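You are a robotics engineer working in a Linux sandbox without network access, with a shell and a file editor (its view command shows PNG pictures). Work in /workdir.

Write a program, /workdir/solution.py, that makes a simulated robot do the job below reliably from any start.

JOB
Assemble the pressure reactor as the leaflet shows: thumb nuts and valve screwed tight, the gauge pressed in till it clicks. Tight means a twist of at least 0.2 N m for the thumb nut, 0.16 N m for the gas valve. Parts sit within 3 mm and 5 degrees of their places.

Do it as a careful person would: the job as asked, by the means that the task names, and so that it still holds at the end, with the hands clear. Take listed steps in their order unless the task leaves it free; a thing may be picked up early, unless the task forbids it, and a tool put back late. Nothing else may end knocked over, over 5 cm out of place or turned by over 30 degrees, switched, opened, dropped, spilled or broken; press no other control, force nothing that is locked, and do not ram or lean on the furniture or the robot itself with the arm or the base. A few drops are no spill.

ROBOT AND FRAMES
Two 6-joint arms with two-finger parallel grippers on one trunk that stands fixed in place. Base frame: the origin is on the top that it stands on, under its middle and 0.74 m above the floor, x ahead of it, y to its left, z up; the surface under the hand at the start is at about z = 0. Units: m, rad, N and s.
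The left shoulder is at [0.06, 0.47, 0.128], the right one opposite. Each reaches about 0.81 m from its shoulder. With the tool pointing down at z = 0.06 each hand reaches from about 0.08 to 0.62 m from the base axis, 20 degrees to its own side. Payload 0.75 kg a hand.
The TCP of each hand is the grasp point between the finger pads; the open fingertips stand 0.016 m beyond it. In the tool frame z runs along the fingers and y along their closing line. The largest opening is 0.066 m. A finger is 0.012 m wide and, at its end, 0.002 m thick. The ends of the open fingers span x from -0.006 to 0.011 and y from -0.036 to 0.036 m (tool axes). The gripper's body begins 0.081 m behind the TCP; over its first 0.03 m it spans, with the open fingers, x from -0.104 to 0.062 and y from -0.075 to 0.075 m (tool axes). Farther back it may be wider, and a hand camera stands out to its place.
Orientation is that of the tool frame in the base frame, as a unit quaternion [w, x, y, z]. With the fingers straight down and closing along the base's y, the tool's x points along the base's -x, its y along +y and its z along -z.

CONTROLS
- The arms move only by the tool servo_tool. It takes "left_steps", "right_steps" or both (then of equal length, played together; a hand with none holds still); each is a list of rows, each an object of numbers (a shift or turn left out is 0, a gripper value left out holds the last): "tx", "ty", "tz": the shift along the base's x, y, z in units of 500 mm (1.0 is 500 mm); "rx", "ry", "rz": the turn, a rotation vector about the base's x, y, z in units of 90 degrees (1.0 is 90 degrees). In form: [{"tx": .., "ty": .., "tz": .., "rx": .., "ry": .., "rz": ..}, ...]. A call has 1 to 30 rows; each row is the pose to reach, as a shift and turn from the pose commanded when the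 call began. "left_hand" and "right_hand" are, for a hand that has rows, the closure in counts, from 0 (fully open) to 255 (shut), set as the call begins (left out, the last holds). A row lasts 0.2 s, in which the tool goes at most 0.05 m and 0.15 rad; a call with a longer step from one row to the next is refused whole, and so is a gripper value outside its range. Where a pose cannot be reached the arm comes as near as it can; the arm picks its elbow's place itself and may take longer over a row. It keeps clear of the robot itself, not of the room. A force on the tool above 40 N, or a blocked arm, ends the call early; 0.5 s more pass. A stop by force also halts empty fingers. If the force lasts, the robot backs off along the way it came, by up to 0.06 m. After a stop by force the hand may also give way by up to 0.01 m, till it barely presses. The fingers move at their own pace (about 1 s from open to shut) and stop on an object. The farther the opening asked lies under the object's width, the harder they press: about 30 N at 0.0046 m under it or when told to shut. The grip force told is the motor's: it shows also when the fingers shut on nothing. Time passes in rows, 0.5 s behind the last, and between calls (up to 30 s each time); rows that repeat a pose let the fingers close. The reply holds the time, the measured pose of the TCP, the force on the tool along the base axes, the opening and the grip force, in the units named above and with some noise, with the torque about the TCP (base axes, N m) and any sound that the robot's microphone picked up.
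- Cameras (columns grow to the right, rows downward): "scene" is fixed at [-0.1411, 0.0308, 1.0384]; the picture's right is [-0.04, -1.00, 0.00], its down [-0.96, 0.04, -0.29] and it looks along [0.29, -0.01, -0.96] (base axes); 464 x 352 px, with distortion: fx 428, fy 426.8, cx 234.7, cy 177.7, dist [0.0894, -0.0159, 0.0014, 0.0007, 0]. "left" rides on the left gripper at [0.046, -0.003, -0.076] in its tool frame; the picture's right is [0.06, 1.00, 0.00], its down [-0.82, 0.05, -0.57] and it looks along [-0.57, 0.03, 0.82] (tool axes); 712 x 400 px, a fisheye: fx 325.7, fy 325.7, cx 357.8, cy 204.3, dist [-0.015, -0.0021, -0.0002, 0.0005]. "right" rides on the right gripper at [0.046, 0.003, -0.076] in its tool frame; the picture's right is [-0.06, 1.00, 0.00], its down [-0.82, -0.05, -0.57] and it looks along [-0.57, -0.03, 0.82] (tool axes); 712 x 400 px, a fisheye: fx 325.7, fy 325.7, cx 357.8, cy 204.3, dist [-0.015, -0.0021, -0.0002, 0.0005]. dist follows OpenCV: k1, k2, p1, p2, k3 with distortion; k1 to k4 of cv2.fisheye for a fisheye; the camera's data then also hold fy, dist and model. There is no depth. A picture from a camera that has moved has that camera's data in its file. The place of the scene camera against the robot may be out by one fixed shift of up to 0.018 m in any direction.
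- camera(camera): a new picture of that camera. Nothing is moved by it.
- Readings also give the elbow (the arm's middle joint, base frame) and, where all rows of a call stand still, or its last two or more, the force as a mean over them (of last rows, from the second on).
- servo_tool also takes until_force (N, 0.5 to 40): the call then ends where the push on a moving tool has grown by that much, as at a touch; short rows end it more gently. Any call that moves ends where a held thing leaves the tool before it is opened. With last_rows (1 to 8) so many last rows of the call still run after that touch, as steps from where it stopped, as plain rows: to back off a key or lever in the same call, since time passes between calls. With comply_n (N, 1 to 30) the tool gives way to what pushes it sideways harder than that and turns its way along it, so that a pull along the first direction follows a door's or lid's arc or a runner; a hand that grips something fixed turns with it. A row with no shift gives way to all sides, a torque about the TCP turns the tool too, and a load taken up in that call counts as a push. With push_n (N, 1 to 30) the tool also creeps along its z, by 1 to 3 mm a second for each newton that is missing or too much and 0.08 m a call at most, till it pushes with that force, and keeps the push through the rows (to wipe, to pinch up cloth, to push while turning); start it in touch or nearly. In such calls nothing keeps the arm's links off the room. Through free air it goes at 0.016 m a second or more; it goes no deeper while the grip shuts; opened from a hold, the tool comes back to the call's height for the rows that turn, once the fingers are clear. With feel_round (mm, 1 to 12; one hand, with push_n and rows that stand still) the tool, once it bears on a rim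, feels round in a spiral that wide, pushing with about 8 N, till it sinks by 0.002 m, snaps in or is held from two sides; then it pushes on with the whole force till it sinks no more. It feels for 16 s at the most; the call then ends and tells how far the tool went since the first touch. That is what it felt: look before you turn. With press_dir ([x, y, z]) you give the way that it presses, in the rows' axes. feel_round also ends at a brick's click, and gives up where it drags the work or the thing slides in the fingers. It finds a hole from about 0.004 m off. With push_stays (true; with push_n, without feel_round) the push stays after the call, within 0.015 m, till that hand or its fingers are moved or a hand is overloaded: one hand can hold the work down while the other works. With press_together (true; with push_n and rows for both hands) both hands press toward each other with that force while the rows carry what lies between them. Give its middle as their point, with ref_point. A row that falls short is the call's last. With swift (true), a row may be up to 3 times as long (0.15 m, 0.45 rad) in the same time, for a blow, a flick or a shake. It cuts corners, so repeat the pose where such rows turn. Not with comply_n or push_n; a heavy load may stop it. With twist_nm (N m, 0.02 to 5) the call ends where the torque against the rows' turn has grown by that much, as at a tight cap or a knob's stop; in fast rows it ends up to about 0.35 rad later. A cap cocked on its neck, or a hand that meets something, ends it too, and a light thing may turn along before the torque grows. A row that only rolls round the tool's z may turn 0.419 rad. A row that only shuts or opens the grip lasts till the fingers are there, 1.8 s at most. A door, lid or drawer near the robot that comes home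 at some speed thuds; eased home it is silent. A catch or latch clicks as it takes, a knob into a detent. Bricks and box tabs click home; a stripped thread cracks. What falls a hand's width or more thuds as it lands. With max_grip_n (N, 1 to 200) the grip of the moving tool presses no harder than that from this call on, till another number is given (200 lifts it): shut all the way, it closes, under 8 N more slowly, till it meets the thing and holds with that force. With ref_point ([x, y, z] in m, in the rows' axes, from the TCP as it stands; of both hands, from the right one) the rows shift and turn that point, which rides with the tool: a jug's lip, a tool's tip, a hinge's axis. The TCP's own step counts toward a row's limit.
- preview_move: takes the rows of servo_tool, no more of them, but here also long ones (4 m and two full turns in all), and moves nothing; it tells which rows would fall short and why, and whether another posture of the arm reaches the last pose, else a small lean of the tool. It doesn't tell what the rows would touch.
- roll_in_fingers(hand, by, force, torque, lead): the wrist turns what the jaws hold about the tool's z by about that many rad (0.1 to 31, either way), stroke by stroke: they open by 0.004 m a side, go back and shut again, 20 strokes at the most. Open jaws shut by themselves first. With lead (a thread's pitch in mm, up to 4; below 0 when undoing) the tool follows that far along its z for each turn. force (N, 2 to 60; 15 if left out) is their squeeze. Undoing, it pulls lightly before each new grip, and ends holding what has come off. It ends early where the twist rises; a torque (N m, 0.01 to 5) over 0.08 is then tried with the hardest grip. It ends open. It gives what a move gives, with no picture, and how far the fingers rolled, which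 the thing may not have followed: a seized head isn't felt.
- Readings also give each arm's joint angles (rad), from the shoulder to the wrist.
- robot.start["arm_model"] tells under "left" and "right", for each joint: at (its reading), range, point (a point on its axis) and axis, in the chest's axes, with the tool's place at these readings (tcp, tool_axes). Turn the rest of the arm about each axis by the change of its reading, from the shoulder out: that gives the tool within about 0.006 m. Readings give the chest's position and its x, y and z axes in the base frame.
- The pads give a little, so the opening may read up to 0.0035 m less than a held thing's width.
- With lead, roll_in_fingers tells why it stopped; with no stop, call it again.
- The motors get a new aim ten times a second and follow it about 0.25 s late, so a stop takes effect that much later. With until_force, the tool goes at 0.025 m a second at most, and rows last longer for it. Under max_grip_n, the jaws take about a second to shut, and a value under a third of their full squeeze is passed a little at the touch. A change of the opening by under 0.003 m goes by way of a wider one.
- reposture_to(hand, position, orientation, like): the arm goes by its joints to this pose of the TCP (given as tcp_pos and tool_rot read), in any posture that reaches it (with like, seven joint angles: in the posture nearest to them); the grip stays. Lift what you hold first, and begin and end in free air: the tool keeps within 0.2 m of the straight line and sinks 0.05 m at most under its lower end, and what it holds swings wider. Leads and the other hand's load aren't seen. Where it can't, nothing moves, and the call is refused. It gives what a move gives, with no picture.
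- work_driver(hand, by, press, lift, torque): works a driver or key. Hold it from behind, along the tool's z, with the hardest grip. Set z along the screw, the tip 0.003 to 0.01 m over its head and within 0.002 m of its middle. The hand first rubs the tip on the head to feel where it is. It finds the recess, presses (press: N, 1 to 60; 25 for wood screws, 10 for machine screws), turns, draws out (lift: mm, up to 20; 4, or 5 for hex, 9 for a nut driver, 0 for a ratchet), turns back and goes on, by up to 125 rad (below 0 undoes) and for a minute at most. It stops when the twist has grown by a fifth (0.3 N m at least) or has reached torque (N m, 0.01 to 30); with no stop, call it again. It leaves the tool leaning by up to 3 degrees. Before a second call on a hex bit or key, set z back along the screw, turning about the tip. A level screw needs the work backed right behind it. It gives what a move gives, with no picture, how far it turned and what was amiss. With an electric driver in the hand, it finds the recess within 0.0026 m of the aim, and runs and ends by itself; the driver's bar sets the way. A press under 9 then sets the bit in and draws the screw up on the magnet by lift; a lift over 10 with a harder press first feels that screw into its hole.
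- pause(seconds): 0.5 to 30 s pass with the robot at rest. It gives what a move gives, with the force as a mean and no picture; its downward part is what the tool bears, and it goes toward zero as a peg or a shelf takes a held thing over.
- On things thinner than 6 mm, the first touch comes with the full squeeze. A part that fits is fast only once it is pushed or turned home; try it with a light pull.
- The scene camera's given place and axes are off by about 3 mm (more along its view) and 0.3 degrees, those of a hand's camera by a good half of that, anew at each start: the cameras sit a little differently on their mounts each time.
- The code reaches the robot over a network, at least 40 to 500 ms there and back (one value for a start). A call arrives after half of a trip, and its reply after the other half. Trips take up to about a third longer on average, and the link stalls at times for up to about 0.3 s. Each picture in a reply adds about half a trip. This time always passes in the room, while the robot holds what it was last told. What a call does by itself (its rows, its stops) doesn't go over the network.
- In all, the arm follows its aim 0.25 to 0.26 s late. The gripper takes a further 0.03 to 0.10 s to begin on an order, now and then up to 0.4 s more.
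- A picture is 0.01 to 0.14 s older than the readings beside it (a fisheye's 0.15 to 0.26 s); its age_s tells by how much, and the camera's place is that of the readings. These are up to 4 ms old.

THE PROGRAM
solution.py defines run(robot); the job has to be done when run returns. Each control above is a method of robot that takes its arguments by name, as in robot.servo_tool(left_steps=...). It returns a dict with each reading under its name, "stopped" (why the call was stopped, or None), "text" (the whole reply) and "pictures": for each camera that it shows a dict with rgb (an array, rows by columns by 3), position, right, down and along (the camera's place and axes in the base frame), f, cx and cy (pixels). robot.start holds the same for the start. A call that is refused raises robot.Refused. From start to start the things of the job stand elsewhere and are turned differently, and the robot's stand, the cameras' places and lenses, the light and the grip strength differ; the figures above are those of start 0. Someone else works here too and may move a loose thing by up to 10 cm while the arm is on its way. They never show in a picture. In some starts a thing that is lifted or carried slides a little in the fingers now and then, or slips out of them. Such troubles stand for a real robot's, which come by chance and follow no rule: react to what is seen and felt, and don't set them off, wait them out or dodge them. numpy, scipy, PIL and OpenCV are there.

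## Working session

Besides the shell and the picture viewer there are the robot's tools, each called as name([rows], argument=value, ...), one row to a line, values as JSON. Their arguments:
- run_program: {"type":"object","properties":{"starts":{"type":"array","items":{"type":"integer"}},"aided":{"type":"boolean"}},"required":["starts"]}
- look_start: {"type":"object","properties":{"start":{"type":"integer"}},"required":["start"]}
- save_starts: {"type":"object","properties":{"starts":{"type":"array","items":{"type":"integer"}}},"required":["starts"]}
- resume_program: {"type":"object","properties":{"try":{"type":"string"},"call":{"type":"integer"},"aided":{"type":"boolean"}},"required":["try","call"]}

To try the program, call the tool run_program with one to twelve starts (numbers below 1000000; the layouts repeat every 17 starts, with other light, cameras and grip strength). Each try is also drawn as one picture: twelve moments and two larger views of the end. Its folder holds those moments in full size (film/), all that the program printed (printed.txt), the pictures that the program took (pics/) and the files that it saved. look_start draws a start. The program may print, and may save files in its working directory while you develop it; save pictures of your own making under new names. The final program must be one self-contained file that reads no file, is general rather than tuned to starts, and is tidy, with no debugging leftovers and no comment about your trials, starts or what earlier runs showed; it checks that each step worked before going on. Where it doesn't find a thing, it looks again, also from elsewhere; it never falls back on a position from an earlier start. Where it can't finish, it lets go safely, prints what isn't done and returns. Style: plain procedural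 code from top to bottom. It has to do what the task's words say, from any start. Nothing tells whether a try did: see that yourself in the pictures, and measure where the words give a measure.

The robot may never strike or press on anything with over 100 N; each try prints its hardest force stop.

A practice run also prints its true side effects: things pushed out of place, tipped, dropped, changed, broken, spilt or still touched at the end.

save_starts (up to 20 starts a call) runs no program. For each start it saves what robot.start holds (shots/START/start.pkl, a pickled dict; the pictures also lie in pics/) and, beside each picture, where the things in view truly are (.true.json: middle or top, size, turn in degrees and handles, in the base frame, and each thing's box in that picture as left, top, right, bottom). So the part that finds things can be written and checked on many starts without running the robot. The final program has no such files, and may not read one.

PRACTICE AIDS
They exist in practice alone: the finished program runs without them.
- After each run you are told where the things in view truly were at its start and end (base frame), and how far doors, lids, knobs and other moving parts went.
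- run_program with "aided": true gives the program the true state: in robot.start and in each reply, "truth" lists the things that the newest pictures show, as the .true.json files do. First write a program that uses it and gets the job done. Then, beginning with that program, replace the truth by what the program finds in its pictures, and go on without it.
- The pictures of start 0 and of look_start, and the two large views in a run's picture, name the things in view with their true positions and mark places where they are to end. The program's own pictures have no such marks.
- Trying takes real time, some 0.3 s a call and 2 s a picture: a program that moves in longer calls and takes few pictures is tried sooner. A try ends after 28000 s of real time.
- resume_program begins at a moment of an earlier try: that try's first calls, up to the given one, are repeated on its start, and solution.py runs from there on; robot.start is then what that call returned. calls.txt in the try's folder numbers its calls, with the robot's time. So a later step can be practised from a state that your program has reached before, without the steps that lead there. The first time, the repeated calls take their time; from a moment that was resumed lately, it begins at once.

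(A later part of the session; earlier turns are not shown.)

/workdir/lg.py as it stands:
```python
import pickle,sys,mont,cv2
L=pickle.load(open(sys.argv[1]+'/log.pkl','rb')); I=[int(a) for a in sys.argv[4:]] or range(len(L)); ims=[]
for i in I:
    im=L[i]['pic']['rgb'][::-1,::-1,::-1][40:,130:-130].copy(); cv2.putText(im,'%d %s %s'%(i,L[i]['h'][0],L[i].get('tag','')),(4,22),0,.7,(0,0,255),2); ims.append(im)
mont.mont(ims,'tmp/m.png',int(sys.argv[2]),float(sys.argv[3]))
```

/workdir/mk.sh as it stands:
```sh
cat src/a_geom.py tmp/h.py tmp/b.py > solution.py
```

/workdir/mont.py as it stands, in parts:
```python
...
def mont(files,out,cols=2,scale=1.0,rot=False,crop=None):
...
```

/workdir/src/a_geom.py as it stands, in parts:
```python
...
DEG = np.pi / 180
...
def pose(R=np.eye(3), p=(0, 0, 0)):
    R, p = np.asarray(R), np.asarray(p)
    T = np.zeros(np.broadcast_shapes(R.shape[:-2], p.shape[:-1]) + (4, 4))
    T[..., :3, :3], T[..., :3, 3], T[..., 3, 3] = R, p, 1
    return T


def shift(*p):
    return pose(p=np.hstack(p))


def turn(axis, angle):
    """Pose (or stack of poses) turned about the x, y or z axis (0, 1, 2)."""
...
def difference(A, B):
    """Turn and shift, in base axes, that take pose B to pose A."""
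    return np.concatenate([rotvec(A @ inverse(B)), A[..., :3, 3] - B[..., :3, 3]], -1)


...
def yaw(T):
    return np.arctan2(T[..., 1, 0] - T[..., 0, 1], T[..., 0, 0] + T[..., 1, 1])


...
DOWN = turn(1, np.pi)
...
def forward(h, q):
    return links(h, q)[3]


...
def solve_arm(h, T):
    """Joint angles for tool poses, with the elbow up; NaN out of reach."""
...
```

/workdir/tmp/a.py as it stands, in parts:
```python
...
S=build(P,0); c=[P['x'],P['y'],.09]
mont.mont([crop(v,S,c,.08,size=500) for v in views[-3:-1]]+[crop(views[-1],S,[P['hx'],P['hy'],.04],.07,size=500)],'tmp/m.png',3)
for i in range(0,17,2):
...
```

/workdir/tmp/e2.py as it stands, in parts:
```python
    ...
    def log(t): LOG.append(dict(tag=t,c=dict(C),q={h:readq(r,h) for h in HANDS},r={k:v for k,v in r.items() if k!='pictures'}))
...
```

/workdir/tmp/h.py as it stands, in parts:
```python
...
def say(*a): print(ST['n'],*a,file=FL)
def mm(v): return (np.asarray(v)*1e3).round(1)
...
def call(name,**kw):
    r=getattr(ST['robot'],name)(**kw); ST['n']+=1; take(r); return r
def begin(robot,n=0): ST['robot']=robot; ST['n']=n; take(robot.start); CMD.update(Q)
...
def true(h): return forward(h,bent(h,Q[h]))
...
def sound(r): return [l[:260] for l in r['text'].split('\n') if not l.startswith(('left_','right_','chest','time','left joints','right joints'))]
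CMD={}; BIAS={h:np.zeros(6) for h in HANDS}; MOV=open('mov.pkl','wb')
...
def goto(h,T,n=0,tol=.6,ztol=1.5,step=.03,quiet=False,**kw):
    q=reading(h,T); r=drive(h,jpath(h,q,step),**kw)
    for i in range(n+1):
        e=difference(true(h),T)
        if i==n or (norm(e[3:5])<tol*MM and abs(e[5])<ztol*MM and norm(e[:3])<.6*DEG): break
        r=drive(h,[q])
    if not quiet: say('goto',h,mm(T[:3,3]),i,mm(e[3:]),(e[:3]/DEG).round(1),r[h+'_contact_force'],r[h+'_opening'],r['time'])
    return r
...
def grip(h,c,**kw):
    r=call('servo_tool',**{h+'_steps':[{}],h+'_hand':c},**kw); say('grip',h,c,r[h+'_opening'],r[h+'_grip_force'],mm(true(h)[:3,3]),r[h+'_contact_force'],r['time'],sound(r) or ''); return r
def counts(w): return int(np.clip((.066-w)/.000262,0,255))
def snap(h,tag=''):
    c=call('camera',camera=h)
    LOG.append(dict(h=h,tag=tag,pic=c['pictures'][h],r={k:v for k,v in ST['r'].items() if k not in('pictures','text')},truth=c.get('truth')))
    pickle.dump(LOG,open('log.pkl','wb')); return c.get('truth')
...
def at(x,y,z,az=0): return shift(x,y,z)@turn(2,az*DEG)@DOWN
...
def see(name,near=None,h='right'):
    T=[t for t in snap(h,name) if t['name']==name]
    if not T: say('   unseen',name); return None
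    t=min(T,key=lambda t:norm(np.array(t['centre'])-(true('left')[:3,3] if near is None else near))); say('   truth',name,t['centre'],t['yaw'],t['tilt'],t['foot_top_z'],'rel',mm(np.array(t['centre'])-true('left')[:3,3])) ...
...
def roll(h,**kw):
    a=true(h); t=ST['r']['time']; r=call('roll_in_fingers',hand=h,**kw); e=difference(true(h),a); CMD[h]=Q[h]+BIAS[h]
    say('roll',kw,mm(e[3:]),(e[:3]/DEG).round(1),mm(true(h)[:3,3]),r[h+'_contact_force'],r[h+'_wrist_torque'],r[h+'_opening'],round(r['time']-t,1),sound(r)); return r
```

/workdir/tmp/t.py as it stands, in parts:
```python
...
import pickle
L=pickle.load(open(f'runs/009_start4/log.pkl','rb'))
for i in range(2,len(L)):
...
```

```bash
cd /workdir; cat > tmp/b.py <<'E'
def away(): goto('right',shift(0,-.17,.06)@true('right'))
def run(robot):
    begin(robot,361); h='left'
    grip(h,counts(.034)); see('thumb nut'); goto(h,at(.256,.119,.169),n=3); see('thumb nut'); snap(h,'on stud')
    for i in range(5):
        r=roll(h,by=6.28,lead=2,torque=.24,force=20); see('thumb nut')
        if i==0: say(r['text'])
    snap(h,'tight')
E
sh mk.sh
```

```text
(no output)
```

resume_program(try="018_start4", call=361, aided=true)

```text
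start 4: the program ran to its end; ended at 440 s after 19 calls; force stops 0; side effects: none; picture: runs/019_start4/film.png
truly, at the start (base frame, m): white liner middle [0.379, 0.097, 0.046], turned -11.0 degrees; liner lid middle [0.057, 0.295, 0.008], turned 80.0 degrees; red gasket middle [0.165, 0.272, 0.029], turned -84.0 degrees; reactor head middle [0.275, 0.284, 0.041], turned -84.0 degrees; thumb nut middle [0.187, -0.017, 0.016], turned -78.0 degrees; thumb nut middle [0.1, -0.01, 0.016], turned 83.0 degrees; thumb nut middle [0.344, -0.221, 0.016], turned -156.0 degrees; thumb nut middle [0.2, -0.084, 0.028], turned -131.0 degrees; gas valve middle [0.36, 0.028, 0.03], turned -113.0 degrees; pressure gauge middle [0.159, 0.083, 0.038], turned -10.0 degrees; parts board middle [0.265, -0.11, 0.012], turned -90.0 degrees; parts board middle [0.23, 0.279, 0.016], turned -84.0 degrees; leaflet middle [0.522, 0.004, 0.133], turned -90.0 degrees; yellow sample tube middle [0.257, -0.415, 0.101], turned -90.0 degrees; green sample tube middle [0.309, -0.415, 0.101], turned -90.0 degrees; red sample tube middle [0.361, -0.415, 0.101], turned -90.0 degrees
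truly, at the end (base frame, m): reactor head middle [0.285, 0.091, 0.139], turned -90.0 degrees; thumb nut middle [0.022, 0.224, 0.012], turned 80.0 degrees; thumb nut middle [0.1, -0.01, 0.016], turned 83.0 degrees; thumb nut middle [0.344, -0.221, 0.016], turned -156.0 degrees; thumb nut middle [0.2, -0.084, 0.028], turned -131.0 degrees; gas valve middle [0.36, 0.028, 0.03], turned -113.0 degrees; pressure gauge middle [0.155, 0.02, 0.011], turned -22.0 degrees; parts board middle [0.265, -0.11, 0.012], turned -90.0 degrees; parts board middle [0.229, 0.284, 0.016], turned -86.0 degrees; leaflet middle [0.522, 0.004, 0.133], turned -90.0 degrees; green sample tube middle [0.309, -0.415, 0.101], turned -90.0 degrees; red sample tube middle [0.361, -0.415, 0.101], turned -90.0 degrees; tube holder middle [0.335, -0.415, 0.026], turned -90.0 degrees
```

```bash
cd /workdir; cut -c1-490 runs/019_start4/log.txt | grep -v '^right\|^chest'; python3 lg.py runs/019_start4 4 1 0 2 3 4 5 6 7 8
```

```text
362 grip left 122 0.0346 0.1 [256.4 119.  165.2] [-0.1, -1.0, 1.4] 396.9 
363    truth thumb nut [0.256, 0.119, 0.15] -18.0 0 [0.134, 0.165] rel [ -0.4   0.  -15.2]
367 goto left [256. 119. 169.] 3 [-1.6  0.2 -1.2] [0.4 0.1 0. ] [0.6, -1.4, -1.4] 0.0346 400.8
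368    truth thumb nut [0.256, 0.119, 0.15] -18.0 0 [0.134, 0.165] rel [  1.6  -0.2 -17.8]
370 roll {'by': 6.28, 'lead': 2, 'torque': 0.24, 'force': 20} [ 2.9 -1.  -2.7] [ -1.6   0.2 -30. ] [257.3 118.2 165.1] [0.3, -0.2, 0.9] [0.07, 0.03, 0.0] 0.0001 28.6 ['heard: thud', 'fingers rolled: 3.665', 'strokes: 2', 'stopped: the grip shut on nothing']
371    truth thumb nut [0.2, -0.084, 0.028] -131.0 0 [0.012, 0.043] rel [ -57.3 -202.2 -137.1]
371 time: 429.4
left_tcp_pos: [0.2541, 0.1185, 0.1674]
left_tool_rot: [-0.007, 0.236, 0.972, -0.017]
left_contact_force: [0.3, -0.2, 0.9]
left_mean force: [0.63, -0.86, 1.19]
left_wrist_torque: [0.07, 0.03, 0.0]
left_opening: 0.0001
left_grip_force: 14.7
left_joint angles: [1.049, 0.147, 0.0, 1.59, 0.035, 1.391, 0.565]
left_elbow: [0.1119, 0.381, 0.4149]
heard: thud
fingers rolled: 3.665
strokes: 2
stopped: the grip shut on nothing
372 roll {'by': 6.28, 'lead': 2, 'torque': 0.24, 'force': 20} [-0.1  0.1 -0.2] [0. 0. 0.] [257.2 118.2 164.9] [0.1, -0.9, 1.0] [0.04, 0.05, -0.03] 0.0001 2.5 ['fingers rolled: 0.0', 'strokes: 0', 'stopped: the jaws are shut, and hold nothing']
373    truth thumb nut [0.2, -0.084, 0.028] -131.0 0 [0.012, 0.043] rel [ -57.2 -202.2 -136.9]
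374 roll {'by': 6.28, 'lead': 2, 'torque': 0.24, 'force': 20} [-0.1  0.2 -0.4] [0. 0. 0.] [257.1 118.4 164.5] [0.0, -0.5, 0.2] [0.03, 0.02, 0.02] 0.0001 2.5 ['fingers rolled: 0.0', 'strokes: 0', 'stopped: the jaws are shut, and hold nothing']
375    truth thumb nut [0.2, -0.084, 0.028] -131.0 0 [0.012, 0.043] rel [ -57.1 -202.4 -136.5]
376 roll {'by': 6.28, 'lead': 2, 'torque': 0.24, 'force': 20} [ 0.1 -0.1 -0.2] [-0. -0.  0.] [257.2 118.3 164.3] [-0.6, -0.1, -0.1] [0.04, 0.04, 0.03] 0.0001 2.5 ['fingers rolled: 0.0', 'strokes: 0', 'stopped: the jaws are shut, and hold nothing']
377    truth thumb nut [0.2, -0.084, 0.028] -131.0 0 [0.012, 0.043] rel [ -57.2 -202.3 -136.3]
378 roll {'by': 6.28, 'lead': 2, 'torque': 0.24, 'force': 20} [-0.2 -0.1 -0.1] [-0.   0.1  0. ] [257.  118.2 164.2] [-0.4, 0.1, 0.2] [0.04, 0.01, 0.0] 0.0001 2.5 ['fingers rolled: 0.0', 'strokes: 0', 'stopped: the jaws are shut, and hold nothing']
379    truth thumb nut [0.2, -0.084, 0.028] -131.0 0 [0.012, 0.043] rel [ -57.  -202.2 -136.2]
```

```bash
cd /workdir; cat >> tmp/h.py <<'E'
def spin(h,ang,step=.4,dz=0,**kw):
    n=int(np.ceil(abs(ang)/step)); a=true(h); t=ST['r']['time']; q0=Q[h]; ax=forward(h,CMD[h])[:3,2]
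    rows=[dict(zip(['rx','ry','rz','tz'],map(float,np.r_[ax*ang*(k+1)/n/(np.pi/2),dz*(k+1)/n/.5]))) for k in range(n)]
    r=call('servo_tool',**{h+'_steps':rows},**kw); e=difference(true(h),a); CMD[h]=CMD[h]+np.eye(6)[5]*(Q[h]-q0)
    if dz: CMD[h]=solve_arm(h,shift(0,0,dz)@forward(h,CMD[h]))
    say('spin',ang,mm(e[3:]),(e[:3]/DEG).round(1),mm(true(h)[:3,3]),r[h+'_contact_force'],r[h+'_wrist_torque'],r[h+'_opening'],round(r['time']-t,1),sound(r) or ''); return r
E
cat > tmp/b.py <<'E'
def run(robot):
    begin(robot,361); h='left'
    grip(h,counts(.034)); spin(h,-2.3); goto(h,shift(0,0,0)@pose(turn(2,yaw(true(h)@DOWN))[:3,:3],[.256,.119,.165])@DOWN,n=4); see('thumb nut'); snap(h,'on stud')
    for k in range(2):
        grip(h,255); see('thumb nut')
        for i in range(6):
            spin(h,.8,dz=-.0003); see('thumb nut')
        grip(h,counts(.034)); see('thumb nut'); spin(h,-4.8); see('thumb nut')
    snap(h,'tight')
E
sh mk.sh
```

```text
(no output)
```

resume_program(try="018_start4", call=361, aided=true)

```text
start 4: the program ran to its end; ended at 435 s after 46 calls; force stops 0; side effects: none; picture: runs/020_start4/film.png
truly, at the start (base frame, m): white liner middle [0.379, 0.097, 0.046], turned -11.0 degrees; liner lid middle [0.057, 0.295, 0.008], turned 80.0 degrees; red gasket middle [0.165, 0.272, 0.029], turned -84.0 degrees; reactor head middle [0.275, 0.284, 0.041], turned -84.0 degrees; thumb nut middle [0.187, -0.017, 0.016], turned -78.0 degrees; thumb nut middle [0.1, -0.01, 0.016], turned 83.0 degrees; thumb nut middle [0.344, -0.221, 0.016], turned -156.0 degrees; thumb nut middle [0.2, -0.084, 0.028], turned -131.0 degrees; gas valve middle [0.36, 0.028, 0.03], turned -113.0 degrees; pressure gauge middle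 [0.159, 0.083, 0.038], turned -10.0 degrees; parts board middle [0.265, -0.11, 0.012], turned -90.0 degrees; parts board middle [0.23, 0.279, 0.016], turned -84.0 degrees; leaflet middle [0.522, 0.004, 0.133], turned -90.0 degrees; yellow sample tube middle [0.257, -0.415, 0.101], turned -90.0 degrees; green sample tube middle [0.309, -0.415, 0.101], turned -90.0 degrees; red sample tube middle [0.361, -0.415, 0.101], turned -90.0 degrees
truly, at the end (base frame, m): reactor head middle [0.285, 0.091, 0.139], turned -90.0 degrees; thumb nut middle [0.256, 0.119, 0.148], turned 161.0 degrees; thumb nut middle [0.1, -0.01, 0.016], turned 83.0 degrees; thumb nut middle [0.344, -0.221, 0.016], turned -156.0 degrees; thumb nut middle [0.2, -0.084, 0.028], turned -131.0 degrees; gas valve middle [0.36, 0.028, 0.03], turned -113.0 degrees; pressure gauge middle [0.159, 0.083, 0.038], turned -10.0 degrees; parts board middle [0.265, -0.11, 0.012], turned -90.0 degrees; parts board middle [0.229, 0.284, 0.016], turned -86.0 degrees; leaflet middle [0.522, 0.004, 0.133], turned -90.0 degrees
```

```bash
cd /workdir; cut -c1-250 runs/020_start4/log.txt | grep -v '^right\|^chest'; cat > lg.py <<'E'
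import pickle,sys,mont,cv2
# lg.py RUN cols scale half-size idx...
L=pickle.load(open(sys.argv[1]+'/log.pkl','rb')); I=[int(a) for a in sys.argv[5:]] or range(len(L)); ims=[]; s=int(sys.argv[4])
for i in I:
    im=L[i]['pic']['rgb'][::-1,::-1,::-1][max(0,240-s):240+s,356-s:356+s]; im=cv2.resize(im,None,fx=float(sys.argv[3]),fy=float(sys.argv[3]),interpolation=cv2.INTER_CUBIC); cv2.putText(im,'%d %s %s'%(i,L[i]['h'][0],L[i].get('tag','')),(4,16),0,.55,(0,0,255),1); ims.append(im)
mont.mont(ims,'tmp/m.png',int(sys.argv[2]),1)
E
python3 lg.py runs/020_start4 4 2 110 0 1 2 3 5 8 10 17
```

```text
362 grip left 122 0.0347 0.0 [256.5 119.1 165.3] [0.7, -1.3, 2.0] 396.9 
363 spin -2.3 [-0.7  2.2 -3. ] [  1.1  -0.4 111.8] [255.7 121.3 162.3] [-0.9, 1.3, 1.0] [0.07, -0.02, -0.01] 0.0347 1.8 ['left hand out of reach, approached as far as the arm can: row 6 (row 6: joint 6 at its end (1 is at the shoulder); short by 0.00
368 goto left [256. 119. 165.] 4 [-0.3 -0.6 -0.2] [ 0.2 -0.2 -0. ] [-0.6, 1.6, -1.4] 0.0347 403.2
369    truth thumb nut [0.256, 0.119, 0.15] -18.0 0 [0.134, 0.165] rel [  0.3   0.6 -14.8]
371 grip left 255 0.0246 22.9 [257.9 119.4 165.8] [1.2, 2.5, 0.2] 405.1 
372    truth thumb nut [0.256, 0.119, 0.15] -16.0 0 [0.135, 0.166] rel [ -1.9  -0.4 -15.8]
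373 spin 0.8 [ 0.8 -0.1  0.1] [  0.3   0.1 -44.8] [258.7 119.3 165.9] [4.6, -0.5, -0.1] [-0.01, -0.03, 0.03] 0.0246 1.4 
374    truth thumb nut [0.256, 0.119, 0.15] -61.0 0 [0.134, 0.165] rel [ -2.7  -0.3 -15.9]
375 spin 0.8 [ 0.3 -0.4 -0.2] [  0.3   0.  -46.2] [259.  118.9 165.8] [4.6, 1.7, -0.1] [0.0, -0.12, 0.02] 0.0246 1.4 
376    truth thumb nut [0.256, 0.119, 0.15] -107.0 0 [0.134, 0.165] rel [ -3.    0.1 -15.8]
377 spin 0.8 [ 0.  -0.4 -0.1] [  0.1  -0.  -45.8] [259.1 118.6 165.6] [4.9, -2.1, 1.4] [0.16, -0.03, 0.01] 0.0246 1.4 
378    truth thumb nut [0.256, 0.119, 0.15] -153.0 0 [0.134, 0.165] rel [ -3.1   0.4 -15.6]
379 spin 0.8 [-0.4 -0.2 -0.1] [  0.1  -0.1 -45.8] [258.7 118.4 165.5] [5.4, -3.0, -0.5] [-0.06, 0.1, 0.03] 0.0246 1.4 
380    truth thumb nut [0.256, 0.119, 0.149] 162.0 0 [0.134, 0.165] rel [ -2.7   0.6 -16.5]
381 spin 0.8 [-0.3  0.2 -0.2] [  0.   -0.3 -46. ] [258.3 118.6 165.3] [4.2, -2.2, -0.1] [0.02, 0.12, 0.04] 0.0246 1.5 
382    truth thumb nut [0.256, 0.119, 0.149] 116.0 0 [0.134, 0.165] rel [ -2.3   0.4 -16.3]
383 spin 0.8 [-0.3  0.2  0.1] [  0.1  -0.4 -45.8] [258.  118.8 165.4] [2.4, 0.0, -1.2] [0.04, 0.05, 0.06] 0.0246 1.5 
384    truth thumb nut [0.256, 0.119, 0.149] 70.0 0 [0.134, 0.165] rel [ -2.    0.2 -16.4]
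385 grip left 122 0.0344 0.0 [256.4 117.9 165.5] [1.0, -0.7, -0.5] 415.2 
386    truth thumb nut [0.256, 0.119, 0.149] 70.0 0 [0.134, 0.165] rel [ -0.4   1.1 -16.5]
387 spin -4.8 [-2.4 -0.   0.1] [  0.3  -0.7 -86. ] [253.9 117.9 165.6] [0.3, 1.4, -1.7] [-0.12, -0.04, 0.0] 0.0351 3.4 
388    truth thumb nut [0.256, 0.119, 0.149] 71.0 0 [0.134, 0.165] rel [  2.1   1.1 -16.6]
389 grip left 255 0.0249 23.2 [257.9 120.  165.7] [1.8, 3.2, -1.0] 420.0 
390    truth thumb nut [0.256, 0.119, 0.149] 74.0 0 [0.134, 0.165] rel [ -1.9  -1.  -16.7]
391 spin 0.8 [1.4 0.2 0.1] [  0.3  -0.3 -44.7] [259.2 120.2 165.8] [5.0, 0.2, 0.3] [0.05, 0.1, 0.08] 0.0249 1.5 
392    truth thumb nut [0.256, 0.119, 0.149] 29.0 0 [0.133, 0.164] rel [ -3.2  -1.2 -16.8]
393 spin 0.8 [ 0.5 -0.6 -0.2] [  0.3  -0.3 -46. ] [259.7 119.6 165.7] [6.0, -1.0, 0.2] [-0.02, -0.04, 0.03] 0.0249 1.4 
394    truth thumb nut [0.256, 0.119, 0.149] -17.0 0 [0.133, 0.164] rel [ -3.7  -0.6 -16.7]
395 spin 0.8 [ 0.  -1.1 -0.1] [  0.1  -0.4 -46.3] [259.7 118.4 165.6] [4.8, -2.6, 2.9] [0.18, -0.07, 0.03] 0.0249 1.6 
396    truth thumb nut [0.256, 0.119, 0.149] -63.0 0 [0.133, 0.164] rel [ -3.7   0.6 -16.6]
397 spin 0.8 [-0.6 -0.6 -0.2] [  0.2  -0.4 -45.4] [259.2 117.8 165.4] [4.2, -1.8, 1.3] [0.04, 0.19, 0.03] 0.0249 1.4 
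398    truth thumb nut [0.256, 0.119, 0.148] -108.0 0 [0.133, 0.164] rel [ -3.2   1.2 -17.4]
399 spin 0.8 [-1.1  0.3  0. ] [  0.2  -0.5 -45.9] [258.1 118.1 165.4] [3.0, -0.5, -0.8] [-0.1, 0.03, 0.0] 0.0249 1.4 
400    truth thumb nut [0.256, 0.119, 0.148] -154.0 0 [0.133, 0.164] rel [ -2.1   0.9 -17.4]
401 spin 0.8 [-0.6  0.6 -0.4] [  0.3  -0.5 -46. ] [257.5 118.7 165.1] [2.9, 0.1, 0.0] [-0.19, 0.04, 0.0] 0.0249 1.5 
402    truth thumb nut [0.256, 0.119, 0.148] 161.0 0 [0.133, 0.164] rel [ -1.5   0.3 -17.1]
403 grip left 122 0.0348 0.0 [255.3 117.5 165.1] [1.5, -2.9, 0.1] 430.3 
404    truth thumb nut [0.256, 0.119, 0.148] 161.0 0 [0.133, 0.164] rel [  0.7   1.5 -17.1]
405 spin -4.8 [-0.8  0.3  0.1] [  0.   -1.3 -85.2] [254.5 117.9 165.3] [1.3, -0.5, 0.5] [0.0, 0.01, 0.0] 0.0348 3.6 
406    truth thumb nut [0.256, 0.119, 0.148] 161.0 0 [0.133, 0.164] rel [  1.5   1.1 -17.3]
```

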